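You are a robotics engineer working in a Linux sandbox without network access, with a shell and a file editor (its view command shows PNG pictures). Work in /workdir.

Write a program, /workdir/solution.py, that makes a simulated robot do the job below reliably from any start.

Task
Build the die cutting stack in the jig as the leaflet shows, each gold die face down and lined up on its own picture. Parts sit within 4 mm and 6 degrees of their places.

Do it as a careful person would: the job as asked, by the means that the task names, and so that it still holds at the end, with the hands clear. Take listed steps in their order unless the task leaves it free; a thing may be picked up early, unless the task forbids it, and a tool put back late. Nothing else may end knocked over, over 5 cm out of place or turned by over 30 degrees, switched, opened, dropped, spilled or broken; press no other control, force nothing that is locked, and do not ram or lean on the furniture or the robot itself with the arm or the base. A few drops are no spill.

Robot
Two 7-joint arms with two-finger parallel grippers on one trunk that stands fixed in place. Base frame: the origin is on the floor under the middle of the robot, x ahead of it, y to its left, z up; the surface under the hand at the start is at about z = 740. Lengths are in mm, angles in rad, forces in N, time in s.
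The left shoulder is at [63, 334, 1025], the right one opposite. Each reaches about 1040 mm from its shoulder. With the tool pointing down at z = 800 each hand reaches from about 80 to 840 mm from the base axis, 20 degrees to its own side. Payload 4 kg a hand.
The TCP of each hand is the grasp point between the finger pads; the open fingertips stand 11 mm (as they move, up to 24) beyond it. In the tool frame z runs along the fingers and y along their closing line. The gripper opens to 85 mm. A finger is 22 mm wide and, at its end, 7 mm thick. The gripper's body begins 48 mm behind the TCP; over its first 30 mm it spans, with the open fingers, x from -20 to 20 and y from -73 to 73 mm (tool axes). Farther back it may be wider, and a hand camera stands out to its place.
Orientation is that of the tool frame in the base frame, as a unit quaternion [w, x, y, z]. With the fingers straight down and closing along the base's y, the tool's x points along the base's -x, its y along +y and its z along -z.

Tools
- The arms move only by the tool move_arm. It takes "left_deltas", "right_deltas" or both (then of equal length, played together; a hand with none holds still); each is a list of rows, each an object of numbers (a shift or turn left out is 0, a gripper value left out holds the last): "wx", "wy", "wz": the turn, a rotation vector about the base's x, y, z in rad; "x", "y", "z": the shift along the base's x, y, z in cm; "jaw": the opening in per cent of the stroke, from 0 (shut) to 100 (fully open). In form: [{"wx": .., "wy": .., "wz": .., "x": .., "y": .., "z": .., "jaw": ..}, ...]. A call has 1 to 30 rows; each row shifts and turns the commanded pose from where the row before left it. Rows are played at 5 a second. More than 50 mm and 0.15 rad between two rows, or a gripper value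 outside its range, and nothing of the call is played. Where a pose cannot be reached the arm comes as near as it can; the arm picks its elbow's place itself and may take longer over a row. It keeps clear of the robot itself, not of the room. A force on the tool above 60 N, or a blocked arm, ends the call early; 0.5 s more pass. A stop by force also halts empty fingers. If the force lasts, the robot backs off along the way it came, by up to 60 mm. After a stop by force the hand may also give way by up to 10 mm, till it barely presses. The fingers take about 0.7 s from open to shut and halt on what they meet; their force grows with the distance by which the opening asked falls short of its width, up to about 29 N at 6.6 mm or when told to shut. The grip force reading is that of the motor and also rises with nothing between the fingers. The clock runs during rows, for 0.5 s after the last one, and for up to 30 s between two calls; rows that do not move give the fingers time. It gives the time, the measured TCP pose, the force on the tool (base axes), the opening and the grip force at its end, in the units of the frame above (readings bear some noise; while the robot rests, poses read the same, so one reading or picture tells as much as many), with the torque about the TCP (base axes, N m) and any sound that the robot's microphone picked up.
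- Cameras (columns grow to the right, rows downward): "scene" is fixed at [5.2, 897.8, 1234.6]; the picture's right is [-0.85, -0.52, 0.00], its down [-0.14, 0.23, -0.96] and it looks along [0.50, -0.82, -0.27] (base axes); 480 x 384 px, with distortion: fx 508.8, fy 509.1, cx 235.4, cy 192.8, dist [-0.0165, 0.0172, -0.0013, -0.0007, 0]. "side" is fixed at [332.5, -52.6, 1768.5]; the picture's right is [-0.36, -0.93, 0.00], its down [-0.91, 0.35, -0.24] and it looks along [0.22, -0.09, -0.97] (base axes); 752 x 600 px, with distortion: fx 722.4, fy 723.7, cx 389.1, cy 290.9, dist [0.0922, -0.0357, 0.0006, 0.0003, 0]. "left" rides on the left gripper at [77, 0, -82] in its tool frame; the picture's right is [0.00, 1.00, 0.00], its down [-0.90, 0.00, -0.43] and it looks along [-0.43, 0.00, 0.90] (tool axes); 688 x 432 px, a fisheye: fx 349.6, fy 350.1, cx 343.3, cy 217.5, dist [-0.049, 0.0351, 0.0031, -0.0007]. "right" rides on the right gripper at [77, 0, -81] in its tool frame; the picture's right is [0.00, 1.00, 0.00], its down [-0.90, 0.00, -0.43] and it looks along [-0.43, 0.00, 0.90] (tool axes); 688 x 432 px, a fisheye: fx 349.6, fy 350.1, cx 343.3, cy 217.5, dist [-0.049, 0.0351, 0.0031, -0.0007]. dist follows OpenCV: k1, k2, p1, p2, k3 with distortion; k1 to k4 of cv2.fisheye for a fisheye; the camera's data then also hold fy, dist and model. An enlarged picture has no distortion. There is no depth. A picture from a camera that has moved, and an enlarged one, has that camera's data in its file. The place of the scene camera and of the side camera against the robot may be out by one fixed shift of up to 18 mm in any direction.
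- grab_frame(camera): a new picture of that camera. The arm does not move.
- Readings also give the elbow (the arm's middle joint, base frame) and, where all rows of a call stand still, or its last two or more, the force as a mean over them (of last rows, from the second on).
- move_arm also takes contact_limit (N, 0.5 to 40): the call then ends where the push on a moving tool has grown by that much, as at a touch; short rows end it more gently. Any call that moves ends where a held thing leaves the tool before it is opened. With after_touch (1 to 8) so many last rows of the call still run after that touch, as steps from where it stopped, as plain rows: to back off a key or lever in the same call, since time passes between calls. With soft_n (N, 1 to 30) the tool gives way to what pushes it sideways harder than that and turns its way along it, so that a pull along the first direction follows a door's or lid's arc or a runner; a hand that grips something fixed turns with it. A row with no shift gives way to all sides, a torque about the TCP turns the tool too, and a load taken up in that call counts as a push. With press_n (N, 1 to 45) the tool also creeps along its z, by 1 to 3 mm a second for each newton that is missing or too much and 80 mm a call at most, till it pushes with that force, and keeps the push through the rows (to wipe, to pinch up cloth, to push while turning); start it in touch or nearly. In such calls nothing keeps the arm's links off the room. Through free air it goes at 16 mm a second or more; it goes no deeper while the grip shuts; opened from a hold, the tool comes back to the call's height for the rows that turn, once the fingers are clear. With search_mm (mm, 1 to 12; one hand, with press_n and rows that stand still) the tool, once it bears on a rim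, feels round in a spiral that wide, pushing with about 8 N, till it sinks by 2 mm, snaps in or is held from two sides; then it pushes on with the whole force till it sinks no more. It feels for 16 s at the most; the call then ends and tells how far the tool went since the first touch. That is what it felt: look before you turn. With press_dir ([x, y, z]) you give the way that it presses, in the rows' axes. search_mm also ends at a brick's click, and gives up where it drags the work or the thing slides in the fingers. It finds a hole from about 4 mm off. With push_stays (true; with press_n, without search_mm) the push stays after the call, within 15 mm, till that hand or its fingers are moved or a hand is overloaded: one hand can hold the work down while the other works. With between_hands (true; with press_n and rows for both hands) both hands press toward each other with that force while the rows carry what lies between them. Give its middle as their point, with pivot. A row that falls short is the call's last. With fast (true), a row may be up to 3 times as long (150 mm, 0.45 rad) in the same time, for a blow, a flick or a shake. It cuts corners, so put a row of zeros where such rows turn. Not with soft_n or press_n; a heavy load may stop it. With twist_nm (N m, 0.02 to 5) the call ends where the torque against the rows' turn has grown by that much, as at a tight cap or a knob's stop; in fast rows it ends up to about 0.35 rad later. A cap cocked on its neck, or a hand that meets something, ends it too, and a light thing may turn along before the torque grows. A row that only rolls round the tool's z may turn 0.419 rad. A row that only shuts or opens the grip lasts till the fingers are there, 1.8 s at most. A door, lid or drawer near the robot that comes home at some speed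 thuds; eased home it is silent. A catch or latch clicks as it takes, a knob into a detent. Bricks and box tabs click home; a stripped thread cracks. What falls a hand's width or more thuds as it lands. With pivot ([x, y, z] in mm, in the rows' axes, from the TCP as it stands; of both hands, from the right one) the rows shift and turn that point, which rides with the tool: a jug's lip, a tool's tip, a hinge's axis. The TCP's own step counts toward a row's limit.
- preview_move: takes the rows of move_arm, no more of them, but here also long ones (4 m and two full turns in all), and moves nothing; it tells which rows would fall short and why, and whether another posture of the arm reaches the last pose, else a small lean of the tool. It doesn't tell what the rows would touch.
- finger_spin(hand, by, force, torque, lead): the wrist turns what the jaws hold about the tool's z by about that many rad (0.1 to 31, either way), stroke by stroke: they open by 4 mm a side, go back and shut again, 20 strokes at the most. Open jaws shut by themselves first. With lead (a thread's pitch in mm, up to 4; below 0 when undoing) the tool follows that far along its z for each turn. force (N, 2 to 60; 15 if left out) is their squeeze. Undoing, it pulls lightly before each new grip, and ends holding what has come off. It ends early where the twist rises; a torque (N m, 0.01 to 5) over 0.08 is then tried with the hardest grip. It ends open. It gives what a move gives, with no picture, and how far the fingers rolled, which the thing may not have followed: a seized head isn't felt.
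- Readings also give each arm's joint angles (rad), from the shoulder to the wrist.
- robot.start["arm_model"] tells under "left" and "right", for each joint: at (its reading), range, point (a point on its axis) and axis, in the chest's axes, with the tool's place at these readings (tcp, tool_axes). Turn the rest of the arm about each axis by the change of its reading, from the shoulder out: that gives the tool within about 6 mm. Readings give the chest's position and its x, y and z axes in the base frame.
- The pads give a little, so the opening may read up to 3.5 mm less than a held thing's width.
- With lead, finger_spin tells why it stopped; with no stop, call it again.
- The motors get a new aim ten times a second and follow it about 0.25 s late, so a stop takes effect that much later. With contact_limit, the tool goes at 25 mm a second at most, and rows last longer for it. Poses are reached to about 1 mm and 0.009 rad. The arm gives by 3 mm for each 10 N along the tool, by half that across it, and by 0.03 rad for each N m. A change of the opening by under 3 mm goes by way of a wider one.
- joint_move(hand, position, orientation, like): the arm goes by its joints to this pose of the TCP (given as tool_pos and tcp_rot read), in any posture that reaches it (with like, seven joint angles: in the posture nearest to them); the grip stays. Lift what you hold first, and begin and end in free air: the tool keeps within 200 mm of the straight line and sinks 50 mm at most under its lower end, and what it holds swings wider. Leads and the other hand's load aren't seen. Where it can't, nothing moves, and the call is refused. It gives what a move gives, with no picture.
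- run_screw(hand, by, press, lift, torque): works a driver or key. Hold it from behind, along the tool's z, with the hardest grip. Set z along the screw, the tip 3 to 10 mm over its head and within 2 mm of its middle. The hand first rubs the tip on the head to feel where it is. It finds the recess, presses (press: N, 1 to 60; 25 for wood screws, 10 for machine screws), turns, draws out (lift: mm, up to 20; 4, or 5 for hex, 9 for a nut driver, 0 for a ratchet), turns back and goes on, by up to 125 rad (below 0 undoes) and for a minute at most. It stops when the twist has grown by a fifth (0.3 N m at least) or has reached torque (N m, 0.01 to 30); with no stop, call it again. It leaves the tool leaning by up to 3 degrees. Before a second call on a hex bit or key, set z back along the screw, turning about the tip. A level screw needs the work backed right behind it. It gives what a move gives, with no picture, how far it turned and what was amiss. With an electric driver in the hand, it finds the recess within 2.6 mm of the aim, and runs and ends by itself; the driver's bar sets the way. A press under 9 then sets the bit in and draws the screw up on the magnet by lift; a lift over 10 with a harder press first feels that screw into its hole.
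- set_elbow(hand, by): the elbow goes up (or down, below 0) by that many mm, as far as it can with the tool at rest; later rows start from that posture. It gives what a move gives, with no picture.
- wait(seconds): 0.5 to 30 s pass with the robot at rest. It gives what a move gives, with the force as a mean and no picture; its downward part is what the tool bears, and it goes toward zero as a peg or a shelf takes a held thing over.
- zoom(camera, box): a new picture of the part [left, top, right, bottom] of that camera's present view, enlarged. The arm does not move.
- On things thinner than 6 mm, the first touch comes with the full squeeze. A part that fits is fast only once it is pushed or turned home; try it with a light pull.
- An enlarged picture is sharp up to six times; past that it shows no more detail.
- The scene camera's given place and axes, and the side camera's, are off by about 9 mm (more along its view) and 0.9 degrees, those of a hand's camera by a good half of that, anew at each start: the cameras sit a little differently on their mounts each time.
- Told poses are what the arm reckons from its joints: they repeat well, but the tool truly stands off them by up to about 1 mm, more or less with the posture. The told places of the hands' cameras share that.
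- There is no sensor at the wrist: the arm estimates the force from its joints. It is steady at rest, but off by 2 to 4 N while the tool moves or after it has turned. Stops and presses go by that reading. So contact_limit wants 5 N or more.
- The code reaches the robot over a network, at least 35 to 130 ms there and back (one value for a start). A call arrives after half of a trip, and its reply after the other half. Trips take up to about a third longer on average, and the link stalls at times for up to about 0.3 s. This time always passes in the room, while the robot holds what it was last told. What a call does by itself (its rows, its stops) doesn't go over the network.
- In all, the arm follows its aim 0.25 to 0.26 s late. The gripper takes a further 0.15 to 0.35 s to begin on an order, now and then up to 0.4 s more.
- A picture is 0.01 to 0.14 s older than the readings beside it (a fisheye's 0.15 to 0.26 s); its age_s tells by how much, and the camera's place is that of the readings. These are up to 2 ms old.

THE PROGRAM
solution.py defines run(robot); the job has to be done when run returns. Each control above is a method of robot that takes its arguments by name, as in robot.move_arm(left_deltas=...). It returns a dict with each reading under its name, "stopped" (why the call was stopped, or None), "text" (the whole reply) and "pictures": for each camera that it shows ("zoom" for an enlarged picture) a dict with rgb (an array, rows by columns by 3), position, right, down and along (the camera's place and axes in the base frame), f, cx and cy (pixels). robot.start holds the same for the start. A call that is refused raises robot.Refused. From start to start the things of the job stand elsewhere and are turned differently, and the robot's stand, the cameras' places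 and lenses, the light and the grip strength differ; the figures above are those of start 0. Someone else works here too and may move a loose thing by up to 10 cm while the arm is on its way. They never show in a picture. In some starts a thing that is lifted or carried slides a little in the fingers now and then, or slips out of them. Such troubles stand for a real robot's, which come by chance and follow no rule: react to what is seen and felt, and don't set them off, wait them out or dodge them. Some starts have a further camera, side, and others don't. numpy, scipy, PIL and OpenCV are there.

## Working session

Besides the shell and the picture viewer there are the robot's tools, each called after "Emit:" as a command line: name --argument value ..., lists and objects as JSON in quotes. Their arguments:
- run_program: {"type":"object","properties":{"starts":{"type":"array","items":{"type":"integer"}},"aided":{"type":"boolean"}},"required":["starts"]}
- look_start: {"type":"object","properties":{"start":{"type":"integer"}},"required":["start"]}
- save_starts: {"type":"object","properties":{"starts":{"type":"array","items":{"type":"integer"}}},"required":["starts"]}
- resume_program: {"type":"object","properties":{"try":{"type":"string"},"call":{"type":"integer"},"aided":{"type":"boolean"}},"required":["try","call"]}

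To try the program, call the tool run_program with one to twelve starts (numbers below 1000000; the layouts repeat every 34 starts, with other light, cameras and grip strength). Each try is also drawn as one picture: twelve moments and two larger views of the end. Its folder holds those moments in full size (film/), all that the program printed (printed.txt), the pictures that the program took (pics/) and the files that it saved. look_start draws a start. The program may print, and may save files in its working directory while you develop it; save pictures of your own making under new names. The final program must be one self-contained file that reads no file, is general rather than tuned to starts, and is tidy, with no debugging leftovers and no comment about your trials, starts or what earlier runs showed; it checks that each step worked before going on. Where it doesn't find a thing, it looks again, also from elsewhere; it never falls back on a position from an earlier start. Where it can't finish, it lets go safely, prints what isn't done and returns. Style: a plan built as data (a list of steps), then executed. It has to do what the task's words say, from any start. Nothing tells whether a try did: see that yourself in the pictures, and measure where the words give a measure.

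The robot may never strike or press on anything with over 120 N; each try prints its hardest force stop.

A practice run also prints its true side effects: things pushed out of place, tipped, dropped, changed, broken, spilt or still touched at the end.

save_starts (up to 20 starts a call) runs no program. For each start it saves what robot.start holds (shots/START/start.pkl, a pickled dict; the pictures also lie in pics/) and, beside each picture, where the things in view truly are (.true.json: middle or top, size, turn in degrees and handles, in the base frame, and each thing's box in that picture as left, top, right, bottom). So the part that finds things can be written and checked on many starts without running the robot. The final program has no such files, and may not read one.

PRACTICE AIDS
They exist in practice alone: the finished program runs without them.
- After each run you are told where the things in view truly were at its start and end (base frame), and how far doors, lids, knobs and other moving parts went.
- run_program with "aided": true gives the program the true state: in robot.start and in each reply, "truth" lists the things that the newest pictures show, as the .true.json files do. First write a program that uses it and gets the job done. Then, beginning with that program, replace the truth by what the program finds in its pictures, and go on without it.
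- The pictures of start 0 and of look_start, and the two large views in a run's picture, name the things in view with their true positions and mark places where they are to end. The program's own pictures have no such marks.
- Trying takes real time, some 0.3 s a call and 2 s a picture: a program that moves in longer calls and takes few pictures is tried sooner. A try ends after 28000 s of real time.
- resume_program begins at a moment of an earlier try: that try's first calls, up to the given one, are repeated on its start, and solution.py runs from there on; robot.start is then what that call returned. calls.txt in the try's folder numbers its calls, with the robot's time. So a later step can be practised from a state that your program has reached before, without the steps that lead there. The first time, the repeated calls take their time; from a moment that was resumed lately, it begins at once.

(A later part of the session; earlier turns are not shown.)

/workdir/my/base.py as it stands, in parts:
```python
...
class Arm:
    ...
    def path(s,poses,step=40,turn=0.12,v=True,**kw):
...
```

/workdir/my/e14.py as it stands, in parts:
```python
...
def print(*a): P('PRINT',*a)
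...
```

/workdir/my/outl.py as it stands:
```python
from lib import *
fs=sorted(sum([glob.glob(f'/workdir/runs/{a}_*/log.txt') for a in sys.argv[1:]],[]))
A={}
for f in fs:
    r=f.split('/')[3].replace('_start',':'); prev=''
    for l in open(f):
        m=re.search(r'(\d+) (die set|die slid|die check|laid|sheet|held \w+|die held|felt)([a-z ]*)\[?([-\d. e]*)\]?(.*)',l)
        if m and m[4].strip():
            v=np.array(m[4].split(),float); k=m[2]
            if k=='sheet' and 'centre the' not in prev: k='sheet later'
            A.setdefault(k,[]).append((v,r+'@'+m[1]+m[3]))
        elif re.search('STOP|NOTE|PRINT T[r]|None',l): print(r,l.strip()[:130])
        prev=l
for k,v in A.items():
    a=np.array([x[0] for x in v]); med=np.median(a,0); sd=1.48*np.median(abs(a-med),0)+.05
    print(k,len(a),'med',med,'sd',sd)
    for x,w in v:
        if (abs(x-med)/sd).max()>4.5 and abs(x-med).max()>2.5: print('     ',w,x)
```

```bash
cd /workdir && cat src/50_hand.py src/60_job.py src/62_laying.py
```

```text
# ---------------------------------------------------------------- the hands

class Trouble(Exception):
    """A step did not go as planned."""


class Stopped(Trouble):
    """The robot ended a move early."""


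def tip_reach(gap):
    """How far the fingertips stand beyond the TCP at this opening."""
    return TIP_SHUT - FINGER_LINK + np.sqrt(FINGER_LINK ** 2 - (gap / 2 - 5.0) ** 2)


def tool_boxes(gap):
    """The hand and wrist as boxes (low corner, high corner) in the tool frame."""
    tip, inner, span = tip_reach(gap), gap / 2, 64 + 9 * gap / STROKE
    boxes = [((-38, -45, -145), (38, 45, -66)), ((-20, -span, -95), (20, span, -48)),
             ((-46, -46, -355), (46, 46, -140)), ((30, -25, -125), (112, 25, -70))]
    for half, outer, back, front in ((11, 8, tip - 38, tip), (8, 16, tip - 38, tip - 6),
                                     (20, 22, tip - 46, tip - 37), (20, 38, tip - 60, tip - 45),
                                     (20, 50, -50, tip - 59)):
        outer = min(inner + outer, span)
        boxes += [((-half, inner, back), (half, outer, front)),
                  ((-half, -outer, back), (half, -inner, front))]
    return np.array(boxes, float)


def box_corners(low, high):
    return np.array(list(product(*zip(low, high))), float)


def pointing_down(x, y, z, yaw):
    return level_pose(x, y, z, yaw) @ turn(y=180)


class Hand:
    """One arm with its gripper and its camera. Its poses are given in `frame`."""

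    def __init__(self, robot, side):
        self.robot, self.side = robot, side
        self.sign = 1 if side == "left" else -1
        self.frame, self.mount = np.eye(4), np.eye(4)
        self.shoulder = np.array(SHOULDER) * [1, self.sign, 1]
        self.home = pointing_down(HOME[0], HOME[1] * self.sign, HOME[2], 90 * self.sign)
        self.note(robot.start)
        self.aim = self.pose
        self.way_down = []
        self.lens = (robot.start["pictures"].get(side)
                     or robot.grab_frame(camera=side)["pictures"][side])
        self.camera = inv(self.pose) @ View(self.lens).pose

    def adopt_frame(self, frame):
        self.frame = self.frame @ frame
        self.pose, self.aim, self.home = (inv(frame) @ p for p in (self.pose, self.aim, self.home))
        self.shoulder = carry(inv(frame), self.shoulder)

    def note(self, reply):
        w, x, y, z = reply[self.side + "_tcp_rot"]
        spin = Rotation.from_quat([x, y, z, w]).as_rotvec(degrees=True)
        self.pose = inv(self.frame) @ shift(*reply[self.side + "_tool_pos"]) @ turn(*spin)
        self.gap = reply[self.side + "_finger_gap"]
        self.squeeze = reply[self.side + "_gripper_force"]
        self.force = np.array(reply[self.side + "_contact_force"])  # DEBUG
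        self.joints = np.array(reply[self.side + "_joint angles"])  # DEBUG

    def heading(self, pose):
        """The tool's yaw, counted so that the wrist's stop lies at the ends of the range."""
        return wrap(yaw_of(pose) + 10 * self.sign)

    def rows(self, poses, step, swing):
        """Rows from the present aim through the poses, `step` mm and `swing` degrees at most."""
        path = [self.aim]
        for pose in poses:
            sweep = self.heading(pose) - self.heading(path[-1])
            if abs(sweep) > 150:
                halfway = turn(z=sweep / 2) @ path[-1]
                halfway[:3, 3] = (path[-1][:3, 3] + pose[:3, 3]) / 2
                path.append(halfway)
            path.append(pose)
        rows = []
        for last, pose in zip(self.frame @ path, self.frame @ path[1:]):
            way, spin = pose[:3, 3] - last[:3, 3], rotvec(pose @ inv(last))
            count = max(1, int(np.ceil(max(norm(way) / step, norm(spin) / swing))))
            numbers = np.r_[way / 10, np.radians(spin)] / count
            rows += [dict(zip(("x", "y", "z", "wx", "wy", "wz"), numbers.tolist()))
                     for _ in range(count)]
        return rows

    def play(self, rows, goal, touching=False, **options):
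        """Plays the rows. In free air, the measured pose then keeps the aim from drifting."""
        rows = rows + [{"x": 0.0}] * 2
        for first in range(0, len(rows), 30):
            reply = self.robot.move_arm(**{self.side + "_deltas": rows[first:first + 30]},
                                        **options)
            self.note(reply)
            if reply["stopped"]:
                self.aim = self.pose
                raise Stopped(reply["stopped"])
        goal = self.pose if goal is None else goal
        self.aim = goal if touching else blend(goal, self.pose, 0.4)
        distance, angle = apart(self.pose, goal)
        if distance > 8 or angle > 3:
            self.aim = self.pose
            raise Trouble(f"the {self.side} hand fell short by {distance:.0f} mm, {angle:.0f} deg")

    def move(self, *poses, step=35.0, swing=7.0, jaw=None, **options):
        """Goes through the poses; the fingers go to the opening `jaw` on the way."""
        rows = self.rows(poses, step, swing)
        if jaw is not None:
            rows[0]["jaw"] = float(np.clip(100 * jaw / STROKE, 0, 100))
        self.play(rows, poses[-1], **options)

    def touch_down(self, pose, give=2.5):
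        """Sinks to the pose and on, till the arm gives by `give` mm on what lies there.

        Tells how much higher than the pose that is.
        """
        self.move(shift(z=25) @ pose, shift(z=8) @ pose, step=20)
        for depth in give + np.array([0, 1.5, 3, 4.5]):
            self.move(shift(z=-depth) @ pose, step=3, touching=True)
            if self.pose[2, 3] - self.aim[2, 3] > give - 0.8:
                return self.pose[2, 3] - pose[2, 3]
        raise Trouble("the fingertips found nothing to bear on")

    def set_jaw(self, gap, step=STROKE):
        count = int(np.ceil(abs(gap - self.gap) / step + 1e-6))
        gaps = np.linspace(self.gap, gap, count + 1)[1:]
        self.play([{"jaw": float(np.clip(100 * g / STROKE, 0, 100))} for g in gaps], self.aim)

    def bearing(self, point):
        """The direction in which the point lies from the shoulder."""
        x, y = point[:2] - self.shoulder[:2]
        return np.degrees(np.arctan2(y, x))

    def poise(self, point, gap):
        """Brings the fingertips over a point; gives the pose in which they will bear on it."""
        upright = pointing_down(*point[:2], point[2] + 45, self.bearing(point) + 180)
        pose = self.within_reach(upright, point)
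        half = np.array([PAD_WIDTH / 2, gap / 2 + PAD_THICKNESS, 0])
        tips = carry(pose @ shift(z=tip_reach(gap)), box_corners(-half, half))
        pose = shift(*point - tips[tips[:, 2] < tips[:, 2].min() + 0.2].mean(0)) @ pose
        self.move(self.within_reach(shift(z=60) @ pose, point), jaw=gap)
        return pose

    def lift_off(self):
        """Rises from a thing that is left behind, till the camera sees all of it."""
        with suppress(Stopped):
            self.move(shift(z=10) @ self.pose, step=10)
        risen = shift(z=45) @ self.aim
        self.move(self.within_reach(risen, carry(risen, (0, 0, TIP_SHUT))), step=15)

    def drag(self, point, gap, motion):
        """Sets the fingertips on a point of a flat thing and takes it through a short motion."""
        self.touch_down(self.poise(point, gap))
        tips = carry(inv(self.pose), point)
        self.move(motion @ self.aim, step=4, swing=3, touching=True)
        x, y, _ = carry(motion, point) - carry(self.pose, tips)
        DEBUG('drag', six(motion)[5], x, y, self.force)
        self.move(shift(0.7 * x, 0.7 * y) @ self.aim, touching=True)
        self.lift_off()

    def let_go(self):
        """Takes what is held back to where it can rest, opens the fingers and draws them back."""
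        with suppress(Trouble):
            if self.way_down and self.squeeze > HOLDING_FORCE and self.gap > 0.1:
                self.move(*self.way_down, step=10, swing=3, contact_limit=8)
        self.way_down = []
        with suppress(Trouble):
            self.set_jaw(self.gap + 15)
            self.move(self.aim @ shift(z=-30))

    def swing_home(self):
        """Rises, then goes home by the joints, into the posture that all moves start from."""
        risen = shift(z=max(0, self.home[2, 3] - 60 - self.aim[2, 3])) @ self.aim
        with suppress(Trouble):
            self.move(self.within_reach(risen, risen[:3, 3]))
        pose = self.frame @ self.home
        x, y, z, w = Rotation.from_matrix(pose[:3, :3]).as_quat().tolist()
        self.note(self.robot.joint_move(hand=self.side, position=pose[:3, 3].tolist(),
                                        orientation=[w, x, y, z], like=list(HOME_POSTURE)))
        self.aim = self.pose

    def stretch(self, pose):
        """How far the wrist is from the shoulder at this pose of the tool."""
        return norm(carry(pose, (0, 0, -WRIST_LENGTH)) - self.shoulder)

    def within_reach(self, pose, pivot):
        """The pose, leant about the pivot to or from the shoulder as far as the reach demands."""
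        x, y = unit(pivot[:2] - self.shoulder[:2]) * np.sign(self.stretch(pose) - LEAST_STRETCH)
        for lean in range(60):
            leant = about(pivot, turn(y * lean, -x * lean)) @ pose
            if LEAST_STRETCH < self.stretch(leant) < EASY_STRETCH:
                break
        return leant

    def viewpoint(self, target, eye, yaw):
        """The tool pose with the camera at target + eye and the target clear of the fingers."""
        slant = np.degrees(np.arctan2(norm(eye[:2]), eye[2])) * unit(np.cross((0, 0, 1.0), eye))
        pose = (shift(*target) @ shift(*eye) @ turn(*slant) @ turn(z=yaw)
                @ turn(y=170 + CAMERA_PITCH) @ shift(*-self.camera[:3, 3]))
        return self.within_reach(pose, target)

    def solids(self, margin=1.0):
        return [carry(self.pose, box_corners(low - margin, high + margin))
                for low, high in tool_boxes(self.gap)]

    def snap(self, target, radius):
        """An enlarged picture of what lies within `radius` mm of the target."""
        local = carry(inv(self.pose @ self.camera @ self.mount), target)
        local[2] = max(local[2], 20.0)
        ends = (local[:2] + radius * np.array([(-1, -0.1), (1, 0.1)])) / local[2]
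        angle = np.arctan(norm(ends, axis=1, keepdims=True))
        bent = angle * (1 + sum(k * angle ** (2 * n + 2) for n, k in enumerate(self.lens["dist"])))
        pixels = unit(ends) * bent * self.lens["f"] + [self.lens["cx"], self.lens["cy"]]
        size = np.array(self.lens["rgb"].shape[1::-1])
        low = np.clip(pixels.min(0), 0, size - 12)
        high = np.clip(pixels.max(0), low + 12, size)
        reply = self.robot.zoom(camera=self.side, box=[int(v) for v in (*low, *high)])
        return View(reply["pictures"]["zoom"], self.mount, self.frame)

    def look(self, target, radius, other=None):
        """Like `snap`, with this hand's fingers and the other hand masked out."""
        view, own = self.snap(target, radius), self.solids()
        view.hide([own[1]] + own[4:] + (other.solids(3.0) if other else []))
        return view


# ---------------------------------------------------------------- getting ready

class Job:
    """The two hands, and what has been seen of the work so far."""

    def __init__(self, robot):
        self.left, self.right = Hand(robot, "left"), Hand(robot, "right")
        self.sheet = shift(z=SHEET_LEVEL + SHEET.thickness / 2)
        self.slots = {}
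        self.board_view = None

    def both_look(self, target, radius):
        return [self.left.look(target, radius, self.right),
                self.right.look(target, radius, self.left)]

    def clear_hands(self):
        """Both hands let go of what they may hold and go home."""
        self.board_view = None
        for hand in sorted((self.right, self.left), key=lambda hand: bool(hand.way_down)):
            with suppress(hand.robot.Refused):
                hand.let_go()
                hand.swing_home()


def find_jig(hand):
    for across, eye in ((0, (-75, 125, 405)), (-120, (-150, 0, 400)), (150, (-100, -150, 420))):
        target = (WORK_CENTRE[0], WORK_CENTRE[1] + across, TABLE_Z + 40)
        hand.move(hand.viewpoint(target, eye, -60), jaw=STROKE)
        jig = spot_jig(hand.look(target, 400))
        if jig is not None:
            return jig
    raise Trouble("the jig was not found")


def measure_jig(hand, jig):
    """Looks at the jig from five places; gives its pose and corrects the camera's mount."""
    views = []
    for x, y, z, yaw in ((-175, -100, 345, 30), (-50, -20, 295, 20), (25, -10, 310, 160),
                         (0, 140, 300, 90), (0, -80, 290, 90)):
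        hand.move(hand.viewpoint(jig[:3, 3], (x, y * hand.sign, z), yaw * hand.sign), jaw=STROKE)
        views.append(hand.look(jig[:3, 3], 185))
    hand.set_jaw(30)
    pad_view = hand.snap(carry(hand.pose, (0, 0, 10)), 35)
    pads = carry_edges(hand.pose, pad_edges(hand.gap))
    jig, mount, shares = fit_jig(views, pad_view, pads, jig, hand.mount)
    DEBUG('cal', hand.side, six(jig), six(mount), shares)
    if np.median(shares) < 0.55 or shares[-1] < 0.6:
        raise Trouble(f"the {hand.side} camera does not show the jig clearly")
    hand.mount = mount
    hand.move(hand.home, jaw=STROKE)
    return jig


def calibrate(job):
    """Each hand measures the jig for itself and from then on works in the jig's frame."""
    job.left.swing_home()
    job.right.swing_home()
    by_right = measure_jig(job.right, find_jig(job.right))
    by_left = measure_jig(job.left, by_right)
    job.right.adopt_frame(by_right)
    job.left.adopt_frame(by_left)


# ---------------------------------------------------------------- laying flat parts

RACK_SIDE = (-40.0, 280.0, 70.0)
# Depth, lean and offset of the left hand's grip; the later ones reach a rack that is farther off.
DRAW_GRIPS = ((36, 10, 0), (33, 20, 0), (28, 30, 0), (28, 30, -25), (28, 35, -50))
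LAY_DEPTH, LAY_TILT = 16.0, 40.0
SHEET_CREEP = 8.0


def edge_grip(part, sign, depth, lean, offset=0.0):
    """The tool's pose in a flat part's frame, at its left (+1) or right (-1) long edge."""
    return (shift(offset, sign * (part.width / 2 - depth)) @ turn(z=sign * lean)
            @ turn(x=sign * 90) @ shift(z=-TIP_SHUT))


def hinged(part, level, angle, back=0.0):
    """The part as a lid that is open by `angle`, its foot `back` mm from its final place."""
    return (shift(0, part.width / 2 - back, level) @ turn(x=-angle)
            @ shift(0, -part.width / 2, part.thickness / 2))


def lay(job, part, level):
    """Brings a flat part from the rack into the jig.

    After a slip it may lie in the jig already. Its twin farther back in the rack does not count.
    """
    pose = find_in_rack(job, part)
    if pose is not None and pose[1, 3] < job.slots.setdefault(level, pose)[1, 3] + 60:
        in_left = draw_from_rack(job, part, pose)
        in_right = hand_over(job, part, in_left)
        close_like_lid(job, part, level, in_right)
    elif see_lying(job, part, level) is None:
        raise Trouble(f"the {part.name} is neither in the rack nor in the jig")


def find_in_rack(job, part):
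    for left_eye, right_eye in (((0, 20, 380), (-20, -440, 350)),
                                ((-60, -50, 400), (-120, -400, 380)),
                                ((30, 110, 400), (40, -420, 300))):
        job.right.move(job.right.viewpoint(RACK_SIDE, right_eye, 180), jaw=STROKE)
        job.left.move(job.left.viewpoint(RACK_SIDE, left_eye, 180), jaw=STROKE)
        pose = find_standing(job.both_look(RACK_SIDE, 290), part, RACK_SIDE, 230)
        if pose is not None:
            return pose
    return None


def check_standing(job, part, pose):
    views = job.both_look(carry(pose, (0, part.width / 2 - 20, 0)), 160)
    seen = fit_standing(views, part, pose, np.mean)
    if seen.share < 0.72:
        raise Trouble(f"the {part.name} is no longer where it was")
    return seen.pose


def close_on(hand, part):
    hand.set_jaw(0, 10)
    DEBUG('gripped', hand.side, hand.gap, hand.force)
    if abs(hand.gap - part.thickness) > 1.2:
        raise Trouble(f"the {hand.side} fingers did not close on the {part.name}")


def draw_from_rack(job, part, pose):
    """The left hand takes the part by its top edge; gives the part's pose in that hand."""
    hand, lifted = job.left, shift(z=PLATE.width + 20)
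    for depth, lean, offset in DRAW_GRIPS:
        grip = edge_grip(part, 1, depth, lean, offset)
        if hand.stretch(lifted @ pose @ grip) < EASY_STRETCH:
            break
    hand.move(shift(z=100) @ pose @ grip, shift(z=52) @ pose @ grip, jaw=30)
    pose = check_standing(job, part, pose)
    hand.move(shift(z=38) @ pose @ grip, pose @ grip, step=5, contact_limit=8)
    pose = check_standing(job, part, pose)
    close_on(hand, part)
    held = inv(hand.pose) @ pose
    hand.way_down = [lifted @ hand.pose, hand.pose]
    hand.move(shift(z=45) @ hand.way_down[1], step=8)
    hand.move(hand.way_down[0])
    return held


def measure_held(part, holder, watcher, held):
    """The part's pose in the holding hand, as the other hand sees it."""
    pose = holder.pose @ held
    for step_aside in (shift(-50, 0, 30), shift(0, 50 * watcher.sign, 0), shift()):
        view = watcher.look(pose[:3, 3], part.length / 2 + 55, holder)
        seen = find_shapes(view, face_edges(part), pose, 35, 15, spread=(5, 5, 1, 1, 0.5, 5),
                           reaches=(4, 3, 2, 1, 0.7) if part is SHEET else (5, 3, 2, 2))[0]
        DEBUG('held', holder.side, six(inv(pose) @ seen.pose), seen.share, holder.gap)
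        if seen.share > 0.7:
            return inv(holder.pose) @ seen.pose
        watcher.move(step_aside @ watcher.aim)
    raise Trouble(f"the {part.name} is not seen in the {holder.side} hand")


def watching_jig(hand):
    return hand.viewpoint((0, 0, 40), (-30, 190, 340), 180)


def hand_over(job, part, in_left):
    """The right hand takes the part by its other long edge; gives its pose in that hand.

    The left hand points straight across, so that its wrist stays bent and cannot flip over.
    """
    left, right = job.left, job.right
    left.move(shift(left.home[0, 3] + 200, 100, 220) @ turn(x=90), step=25, swing=5)
    pose = left.pose @ measure_held(part, left, right, in_left)
    grip = pose @ edge_grip(part, -1, LAY_DEPTH, 15)
    right.move(grip @ shift(z=-60), jaw=40)
    right.move(grip, step=15)
    close_on(right, part)
    held = inv(right.pose) @ pose
    left.set_jaw(40)
    left.way_down = []
    return held


def close_like_lid(job, part, level, held):
    """Stands the part on its left edge, then lowers its right edge on the lower finger."""
    hand, tilt = job.right, np.radians(LAY_TILT)
    back = SHEET_CREEP if part is SHEET else max(0, part.thickness * np.sin(tilt) - 0.5)
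    standing = hinged(part, level, LAY_TILT, back)
    hand.way_down = [shift(0, -10, 70) @ standing @ inv(held), standing @ inv(held)]
    job.left.move(job.left.aim @ shift(z=-70), watching_jig(job.left), jaw=STROKE)
    hand.move(hand.way_down[0], shift(0, -3, 24) @ hand.way_down[1], step=20, swing=4)
    tool = standing @ inv(measure_held(part, hand, job.left, held))
    hand.move(shift(0, -3, 24) @ tool, shift(z=1) @ tool, step=4, swing=2)
    DEBUG('down', hand.force)

    def tip(gap):
        return carry(tool, (-PAD_WIDTH / 2, gap / 2, tip_reach(gap)))

    def edge(angle):
        return carry(hinged(part, level, angle, back * angle / LAY_TILT),
                     (0, -part.width / 2, -part.thickness / 2))

    under = tip(part.thickness) - edge(LAY_TILT)
    gap = (part.thickness + 4 - under[2]) / np.cos(tilt)
    lowest = level + 7.5 * np.cos(tilt) + 2
    path = [edge(angle) + under for angle in np.arange(LAY_TILT - 10, 0, -1.0)]
    path = [point for point in path if point[2] > lowest][::-3][::-1]
    x, outside = under[0], -POCKET[1] - 0.5
    way_out = [(x, outside + 7.5 * np.sin(tilt), lowest), (x, outside, level + 2),
               (x, outside - 5, level + 2)]
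    hand.way_down = []
    hand.set_jaw(gap, 4)
    hand.move(*[shift(*point - tip(gap)) @ tool for point in path], step=10)
    hand.move(*[shift(*point - tip(gap)) @ tool for point in way_out], step=1.5)
    hand.move(shift(0, -25, 10) @ hand.aim, shift(0, -40, 130) @ hand.aim)


def slide_to_middle(hand, pose):
    """Slides a flat part from this pose to the middle of the jig, with two fingertips."""
    x, y, yaw = *pose[:2, 3], yaw_of(pose)
    hand.drag(carry(pose, (-24, 0, 0)), 60, turn(z=-0.3 * yaw) @ inv(level_pose(x, y, 0, yaw)))


def see_lying(job, part, level):
    """The part's pose if it lies on top of the stack, else None.

    The colour of the rim beyond the sheet tells whether a plate or the shim lies on top.
    """
    home, edges = hinged(part, level, 0), rim_edges(part, RIM_WIDTH / 2)
    ends = edges[abs(edges[:, 0]) > SHEET.length / 2 + 5, :3]
    loosely = dict(spread=(3, 3, 3, 3, 3, 3), reaches=(7, 5, 4, 3), strength=stripe(RIM_WIDTH))
    if part is SHEET:
        edges, loosely["strength"] = print_edges(), colour_change
    job.left.move(watching_jig(job.left), jaw=STROKE)
    for eye in ((0, -60, 270), (-60, -90, 280), (10, -30, 300)):
        job.right.move(job.right.viewpoint((0, 0, 0), eye, 180), jaw=STROKE)
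        views = job.both_look(home[:3, 3], part.length / 2 + 50)
        pose = find_shapes(views[1], edges, home, 40, 20, **loosely)[0].pose
        pose, share = fit_shape(views, edges, pose, **loosely)
        in_colour = part is SHEET or is_green(views, carry(pose, ends), np.mean) == part.green
        DEBUG('laid', part.name, six(inv(home) @ pose), share, in_colour)
        if share > 0.8 and in_colour:
            return pose
    return None


def seat(job, part, level):
    """Sees that a plate or the shim lies level in the pocket; slides it in if it does not."""
    for _ in range(5):
        pose = see_lying(job, part, level)
        if pose is None:
            break
        distance, angle = apart(pose, hinged(part, level, 0))
        if distance < 4.5 and angle < 2.2:
            job.left.swing_home()
            return
        slide_to_middle(job.right, pose @ shift(z=part.thickness / 2))
    raise Trouble(f"the {part.name} does not lie in the pocket")


def feel_plate(job):
    """Touches the bottom plate; its height corrects what the right camera has told."""
    hand = job.right
    higher = hand.touch_down(hand.poise(np.array([-50, -20, PLATE.thickness]), 20))
    hand.lift_off()
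    DEBUG('felt', higher, hand.frame[2, 3] + higher)
    if abs(higher) > 4.5:
        raise Trouble("the bottom plate does not lie flat in the jig")
    hand.adopt_frame(shift(z=higher))
    hand.mount = inv(hand.camera) @ shift(z=-higher) @ hand.camera @ hand.mount


def look_at_sheet(job, covered):
    """Measures the sheet by its print, or by its rim once that is covered; gives the view."""
    hand = job.right
    for eye in ((10, 0, 210), (-50, -40, 230), (20, -60, 250)):
        hand.move(hand.viewpoint((0, 0, 0), eye, 180), jaw=STROKE)
        view = hand.look((0, 0, 0), 120)
        if covered:
            seen = find_shapes(view, rim_edges(SHEET), job.sheet, 15, 8, reaches=(3, 2, 2),
                               strength=fading(1, -1, 0))
        else:
            seen = find_shapes(view, print_edges(), job.sheet, 45, 20)
        DEBUG('sheet', six(seen[0].pose)[[0, 1, 5]], seen[0].share)
        if seen[0].share > 0.6:
            job.sheet = seen[0].pose
            return view
    raise Trouble("the topper sheet is not seen on the plate")


def centre_sheet(job):
    job.left.swing_home()
    for tolerance in (1.0, 1.0, 1.2, 1.2, 1.5, 2.0):
        look_at_sheet(job, covered=False)
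        if max(norm(job.sheet[:2, 3]), abs(yaw_of(job.sheet)) * 1.5) < tolerance:
            return
        slide_to_middle(job.right, job.sheet)
    raise Trouble("the topper sheet could not be centred")
```

```bash
cd /workdir && grep -n "STEP\|PRINT" runs/046_start344/log.txt | tail -14; python3 my/outl.py 046 | tail -40; cat my/calls.py
```

```text
114:STEP 217 set the oak leaf die on its picture 392.6 27.22
124:STEP 232 set the bluebird die on its picture 412.6 28.83
134:STEP 247 check all dies 435.4 30.33
164:STEP 267 lay the shim 459.6 32.72
177:PRINT Trying to lay the shim: stopped in row 6 (left hand): the held thing left the tool; the commanded pose is now the measured one
178:STEP 288 lay the shim 498.2 34.74
206:PRINT Trying to lay the shim: the milky shim is neither in the rack nor in the jig
207:STEP 318 lay the shim 549.0 42.52
235:PRINT Trying to lay the shim: the milky shim is neither in the rack nor in the jig
236:STEP 348 lay the shim 600.4 50.82
264:PRINT Trying to lay the shim: the milky shim is neither in the rack nor in the jig
265:STEP 378 lay the shim 652.4 60.23
293:PRINT Trying to lay the shim: the milky shim is neither in the rack nor in the jig
294:PRINT Not done: lay the shim; seat the shim; lay the top plate; seat the top plate; check the finished stack
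046:344 STOP 280 move_arm stopped in row 6 (left hand): the held thing left the tool; the commanded pose is now the measured one
046:344 PRINT Trying to lay the shim: stopped in row 6 (left hand): the held thing left the tool; the commanded pose is now the measured o
046:344 PRINT Trying to lay the shim: the milky shim is neither in the rack nor in the jig
046:344 PRINT Trying to lay the shim: the milky shim is neither in the rack nor in the jig
046:344 PRINT Trying to lay the shim: the milky shim is neither in the rack nor in the jig
046:344 PRINT Trying to lay the shim: the milky shim is neither in the rack nor in the jig
046:353 298 die check bow None
046:353 375 die check bow None
046:362 293 die check bow None
046:362 362 die check bow None
046:364 258 die check bow None
046:364 327 die check bow None
046:365 355 die check bow None
046:366 265 die check bow None
046:366 342 die check bow None
046:367 336 die check bow None
046:373 144 die held None 31.9
held left 38 med [-0.79  0.    0.3  -0.04  0.11 -0.2 ] sd [1.56 1.53 1.33 0.4  0.24 0.34]
      046:365@335  [ -2.65 -32.75  -1.02   0.73   0.23  -0.39]
      046:373@331  [  6.04 -35.     0.38   1.53   0.34   0.08]
held right 38 med [-0.04  0.66  0.47 -0.08 -0.03 -0.01] sd [1.64 1.15 0.89 0.34 0.15 0.2 ]
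      046:365@54  [-1.52  6.89  1.04 -0.08 -0.25  0.31]
      046:367@54  [ 2.31  4.03  1.42 -0.31  0.04  0.93]
      046:373@92  [-0.92  7.63  0.51 -0.09 -0.05 -0.07]
laid 40 med [-0.55  0.72  0.15  0.11 -0.1   0.01] sd [0.99 0.63 1.68 0.43 0.25 0.13]
felt 10 med [  0.04 789.57] sd [0.44 0.2 ]
sheet 10 med [-0.66  2.51 -0.4 ] sd [1.06 1.77 0.2 ]
sheet later 23 med [ 0.32  0.3  -0.03] sd [0.32 0.66 0.3 ]
die held 89 med [-0.35  0.38  0.68 -0.62 -0.44 -0.51] sd [1.04 0.64 0.27 0.64 0.72 0.78]
die set 102 med [ 0.29 -0.23 -0.15] sd [0.89 0.84 0.98]
      046:353@220 teacup  [-4.17 -0.58  1.05]
      046:365@244 oak leaf  [ 0.13 -0.28 -7.88]
die check 167 med [ 0.26 -0.49 -0.43] sd [0.85 0.86 0.83]
die slid 29 med [-0.01 -0.16 -0.07] sd [0.67 0.49 0.39]
      046:362@135 tulip  [ 0.73  0.17 -2.8 ]
# usage: calls.py RUN a b [name]
from lib import *
rec=pickle.load(open(glob.glob(f'runs/{sys.argv[1]}*')[0]+'/rec.pkl','rb')); side='right'
for n in range(int(sys.argv[2]),min(len(rec),int(sys.argv[3]))+1):
    k,kw,r=rec[n-1]
    if k=='zoom':
        if len(sys.argv)>4: print(n,'zoom',[(t['centre'],t['yaw'],t['tilt']) for t in r.get('truth',[]) if sys.argv[4] in t['name']])
    else: print(n,k[:5],len(kw.get('right_deltas',[])),[a for a in kw if 'deltas' not in a][:1],r['time_s'],r[side+'_tool_pos'],r[side+'_contact_force'],r[side+'_finger_gap'],r[side+'_gripper_force'],(r['stopped'] or '')[:60])
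```

```bash
cd /workdir && sed -n 164,177p runs/046_start344/log.txt; cat > my/t.py <<'E'
import sys; sys.path.insert(0,'my')
import pickle,glob,numpy as np
rec=pickle.load(open('runs/046_start344/rec.pkl','rb'))
for n in range(268,292):
    k,kw,r=rec[n-1]
    if k=='zoom': print(n,'zoom',kw); continue
    s='left'
    print(n,k[:5],len(kw.get('left_deltas',[])),r['time_s'],r[s+'_tool_pos'],r[s+'_contact_force'],r[s+'_finger_gap'],r[s+'_gripper_force'],(r['stopped'] or '')[:60])
print(rec[279][1]); print(rec[279][2]['text'])
E
python3 my/t.py; ls runs/046_start344 runs/046_start344/film; ls runs/046_start344/pics | sed -n 80,110p
```

```text
STEP 267 lay the shim 459.6 32.72
  271 standing milky shim [-19.79 324.88  37.3 ] [1. 1. 1. 1. 1. 1.] True
  271 standing milky shim [ -1.19 371.87  37.19] [1.   0.96 1.   1.   0.53 0.57] False
  271 standing milky shim [-24.5  380.56  37.31] [0.92 0.83 0.   0.13 0.   0.7 ] False
  271 standing milky shim [-60.74 394.32  37.34] [0.79 0.71 0.   0.2  0.   0.  ] False
  271 standing milky shim [ 40.84 355.8   37.35] [0.82 0.76 0.   0.   0.23 0.  ] False
  271 standing milky shim [ 30.08 306.17  37.25] [0.79 0.78 0.   0.03 0.13 0.13] False
  271 standing milky shim [-47.13 335.51  37.13] [0.89 0.89 0.4  0.33 0.   0.13] False
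  271 standing milky shim [-134.61  123.07   37.53] [0.06 0.1  0.   0.1  0.   0.  ] False
  274 standing milky shim [-18.65 323.8   37.12] [1.  1.  1.  1.  0.9 1. ] True
  277 standing milky shim [-18.65 324.07  36.98] [1. 1. 1. 1. 0. 1.] True
  278 gripped left 0.7 [-0.4 -1.7  1.1]
  STOP 280 move_arm stopped in row 6 (left hand): the held thing left the tool; the commanded pose is now the measured one
PRINT Trying to lay the shim: stopped in row 6 (left hand): the held thing left the tool; the commanded pose is now the measured one
268 move_ 0 462.7 [420.1, 430.0, 1099.9] [1.7, 0.2, 0.1] 85.3 0.1 
269 move_ 16 466.4 [639.7, 87.2, 1140.5] [0.9, 0.5, 0.7] 85.3 0.1 
270 zoom {'camera': 'left', 'box': [121, 142, 570, 186]}
271 zoom {'camera': 'right', 'box': [181, 143, 509, 175]}
272 move_ 9 470.5 [705.8, 120.8, 945.6] [0.2, 0.2, 0.8] 29.6 0.0 
273 zoom {'camera': 'left', 'box': [80, 220, 602, 272]}
274 zoom {'camera': 'right', 'box': [227, 136, 410, 151]}
275 move_ 13 473.9 [706.2, 119.9, 894.4] [-0.2, -0.4, 1.2] 29.6 0.0 
276 zoom {'camera': 'left', 'box': [20, 228, 663, 292]}
277 zoom {'camera': 'right', 'box': [227, 135, 411, 151]}
278 move_ 5 476.3 [705.6, 119.2, 895.0] [-0.4, -1.7, 1.1] 0.7 30.0 
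279 move_ 8 478.4 [705.5, 119.2, 940.4] [1.1, 0.4, -0.9] 0.7 29.5 
280 move_ 6 480.3 [705.3, 119.8, 1070.9] [0.7, 0.1, -0.3] 0.0 27.6 stopped in row 6 (left hand): the held thing left the tool; 
281 move_ 0 481.4 [705.3, 119.7, 1070.6] [0.9, 0.0, -0.2] 0.0 28.7 
282 move_ 0 482.6 [705.3, 119.4, 1070.7] [0.5, -0.4, 0.1] 0.0 28.2 
283 move_ 0 483.7 [705.3, 119.5, 1070.6] [0.6, -0.4, 0.1] 0.0 28.0 
284 joint 0 488.3 [705.3, 119.7, 1070.6] [0.7, -0.6, 0.1] 0.0 27.7 
285 move_ 3 490.0 [705.3, 119.7, 1070.6] [0.7, -0.6, -0.2] 15.0 0.0 
286 move_ 3 491.2 [695.9, 124.0, 1099.2] [0.3, -1.0, -0.2] 15.0 0.0 
287 move_ 3 492.4 [696.1, 124.0, 1098.5] [0.0, -1.3, -0.1] 15.0 0.1 
288 joint 0 498.2 [420.1, 429.8, 1100.0] [0.6, -1.3, -0.2] 15.0 0.0 
289 move_ 0 502.4 [420.2, 429.8, 1100.0] [0.1, -0.2, -0.3] 15.0 0.0 
290 move_ 16 506.1 [639.8, 87.3, 1140.5] [0.6, 0.3, 0.2] 85.3 0.1 
291 zoom {'camera': 'left', 'box': [122, 142, 571, 186]}
{'left_deltas': [{'x': 0.001006979442323086, 'y': -5.640708323539911e-06, 'z': 3.2459999999891154, 'wx': -0.0004227020215785021, 'wy': -0.00012382988705968102, 'wz': -5.7813953732198546e-05}, {'x': 0.001006979442323086, 'y': -5.640708323539911e-06, 'z': 3.2459999999891154, 'wx': -0.0004227020215785021, 'wy': -0.00012382988705968102, 'wz': -5.7813953732198546e-05}, {'x': 0.001006979442323086, 'y': -5.640708323539911e-06, 'z': 3.2459999999891154, 'wx': -0.0004227020215785021, 'wy': -0.00012382988705968102, 'wz': -5.7813953732198546e-05}, {'x': 0.001006979442323086, 'y': -5.640708323539911e-06, 'z': 3.2459999999891154, 'wx': -0.0004227020215785021, 'wy': -0.00012382988705968102, 'wz': -5.7813953732198546e-05}, {'x': 0.0}, {'x': 0.0}]}
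time_s: 480.3
left_tool_pos: [705.3, 119.8, 1070.9]
left_tcp_rot: [0.045, 0.969, -0.175, 0.167]
left_contact_force: [0.7, 0.1, -0.3]
left_mean force: [-0.13, 0.0, 1.1]
left_ft_torque: [0.0, 0.17, -0.1]
left_finger_gap: 0.0
left_gripper_force: 27.6
left_joint angles: [0.271, 0.667, -0.042, 0.887, -0.024, 1.244, 0.061]
left_elbow: [312.0, 266.1, 1356.0]
right_tool_pos: [622.6, -291.9, 1147.1]
right_tcp_rot: [-0.428, 0.891, -0.057, 0.141]
right_contact_force: [0.0, 0.0, -1.2]
right_mean force: [0.27, -0.03, -1.07]
right_ft_torque: [-0.23, 0.12, -0.01]
right_finger_gap: 85.3
right_gripper_force: 0.1
right_joint angles: [-0.093, 0.518, 0.511, 1.295, -1.159, 1.63, 0.525]
right_elbow: [270.1, -355.9, 1388.8]
left joints allow a turn about the tool's z of: [3.316, -3.316]
chest position: [0.0, -0.0, 1024.8]
chest axes: [[1.0, 0.0, 0.0], [0.0, 1.0, 0.0], [0.0, 0.0, 1.0]]
stopped in row 6 (left hand): the held thing left the tool; the commanded pose is now the measured one
runs/046_start344:
calls.txt
film
film.png
log.txt
pics
printed.txt
rec.pkl
solution.py
states.pkl

runs/046_start344/film:
00_0s.png
01_36s.png
02_60s.png
03_104s.png
04_132s.png
05_169s.png
06_216s.png
07_268s.png
08_334s.png
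09_466s.png
10_579s.png
11_704s.png
145_zoom.png
148_zoom.json
148_zoom.png
156_zoom.json
156_zoom.png
158_zoom.json
158_zoom.png
161_zoom.json
161_zoom.png
164_zoom.json
164_zoom.png
172_zoom.json
172_zoom.png
174_zoom.json
174_zoom.png
178_zoom.json
178_zoom.png
181_zoom.json
181_zoom.png
189_zoom.json
189_zoom.png
191_zoom.json
191_zoom.png
194_zoom.json
194_zoom.png
197_zoom.json
197_zoom.png
205_zoom.json
205_zoom.png
207_zoom.json
207_zoom.png
```

View /workdir/runs/046_start344/film.png

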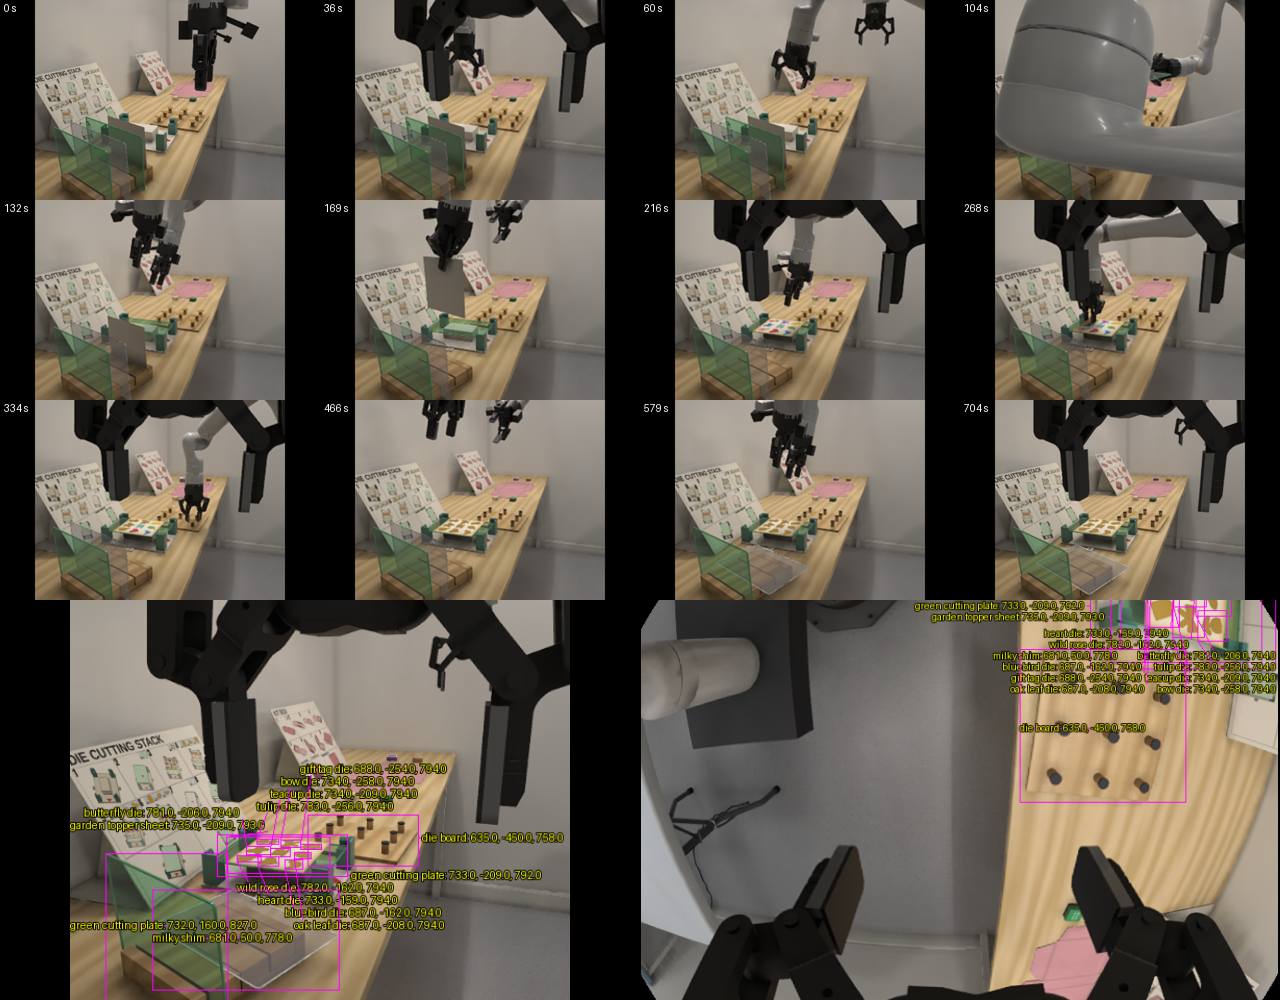

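```bash
cd /workdir && cat > my/t.py <<'E'
import pickle,glob,numpy as np
np.set_printoptions(precision=2,suppress=True,linewidth=200)
for d in sorted(glob.glob('runs/046_*')):
    rec=pickle.load(open(d+'/rec.pkl','rb'))
    L=np.array([r['left_joint angles'] for k,kw,r in rec if 'left_joint angles' in r])
    R=np.array([r['right_joint angles'] for k,kw,r in rec if 'right_joint angles' in r])
    print(d,len(rec),rec[-1][2]['time_s'],'L j6',L[12:,5].min(),L[12:,5].max(),'j4',L[12:,3].min(),L[12:,3].max(),'| R j6',R[12:,5].min(),R[12:,5].max(),'j4',R[12:,3].min(),R[12:,3].max())
E
python3 my/t.py; grep STEP runs/046_start353/log.txt
```

```text
runs/046_start333 362 653.8 L j6 0.66 1.566 j4 0.548 1.525 | R j6 0.895 1.834 j4 0.314 2.485
runs/046_start344 408 704.3 L j6 0.675 1.651 j4 0.529 1.529 | R j6 0.623 1.735 j4 0.532 2.114
runs/046_start353 385 718.8 L j6 0.709 1.571 j4 0.527 1.529 | R j6 0.438 1.803 j4 0.536 2.218
runs/046_start356 347 641.6 L j6 0.826 1.63 j4 0.567 1.529 | R j6 0.862 1.833 j4 0.541 2.054
runs/046_start362 372 658.4 L j6 0.726 1.733 j4 0.572 1.77 | R j6 0.335 1.826 j4 0.895 2.152
runs/046_start364 337 629.6 L j6 0.796 1.571 j4 0.553 1.531 | R j6 0.576 1.801 j4 0.415 2.288
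runs/046_start365 365 664.5 L j6 0.73 1.747 j4 0.522 1.794 | R j6 0.386 1.836 j4 0.689 2.117
runs/046_start366 352 645.9 L j6 0.654 1.607 j4 0.55 1.656 | R j6 0.33 1.859 j4 0.86 2.066
runs/046_start367 346 639.3 L j6 0.654 1.576 j4 0.51 1.529 | R j6 0.436 1.866 j4 0.297 2.501
runs/046_start373 359 648.6 L j6 0.859 1.672 j4 0.536 1.529 | R j6 0.759 1.843 j4 0.442 2.096
STEP 0 find the jig and calibrate the cameras on it 0.0 0.58
STEP 32 lay the bottom plate 71.0 3.12
STEP 59 seat the bottom plate 132.5 7.13
STEP 65 feel the height of the bottom plate 146.2 8.01
STEP 70 lay the topper sheet 154.6 8.03
STEP 97 centre the topper sheet 217.3 13.33
STEP 119 set the tulip die on its picture 256.6 17.75
STEP 136 set the butterfly die on its picture 284.8 19.25
STEP 159 set the wild rose die on its picture 319.2 21.08
STEP 174 set the bow die on its picture 343.9 22.66
STEP 205 set the teacup die on its picture 394.5 25.66
STEP 236 set the heart die on its picture 443.2 27.96
STEP 251 set the gift tag die on its picture 467.5 29.47
STEP 266 set the oak leaf die on its picture 491.4 30.7
STEP 281 set the bluebird die on its picture 513.3 31.94
STEP 296 check all dies 538.3 33.17
STEP 307 lay the shim 552.3 34.56
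STEP 334 seat the shim 613.2 38.24
STEP 340 lay the top plate 626.2 39.09
STEP 367 seat the top plate 686.7 43.51
STEP 373 check the finished stack 699.7 44.34
```

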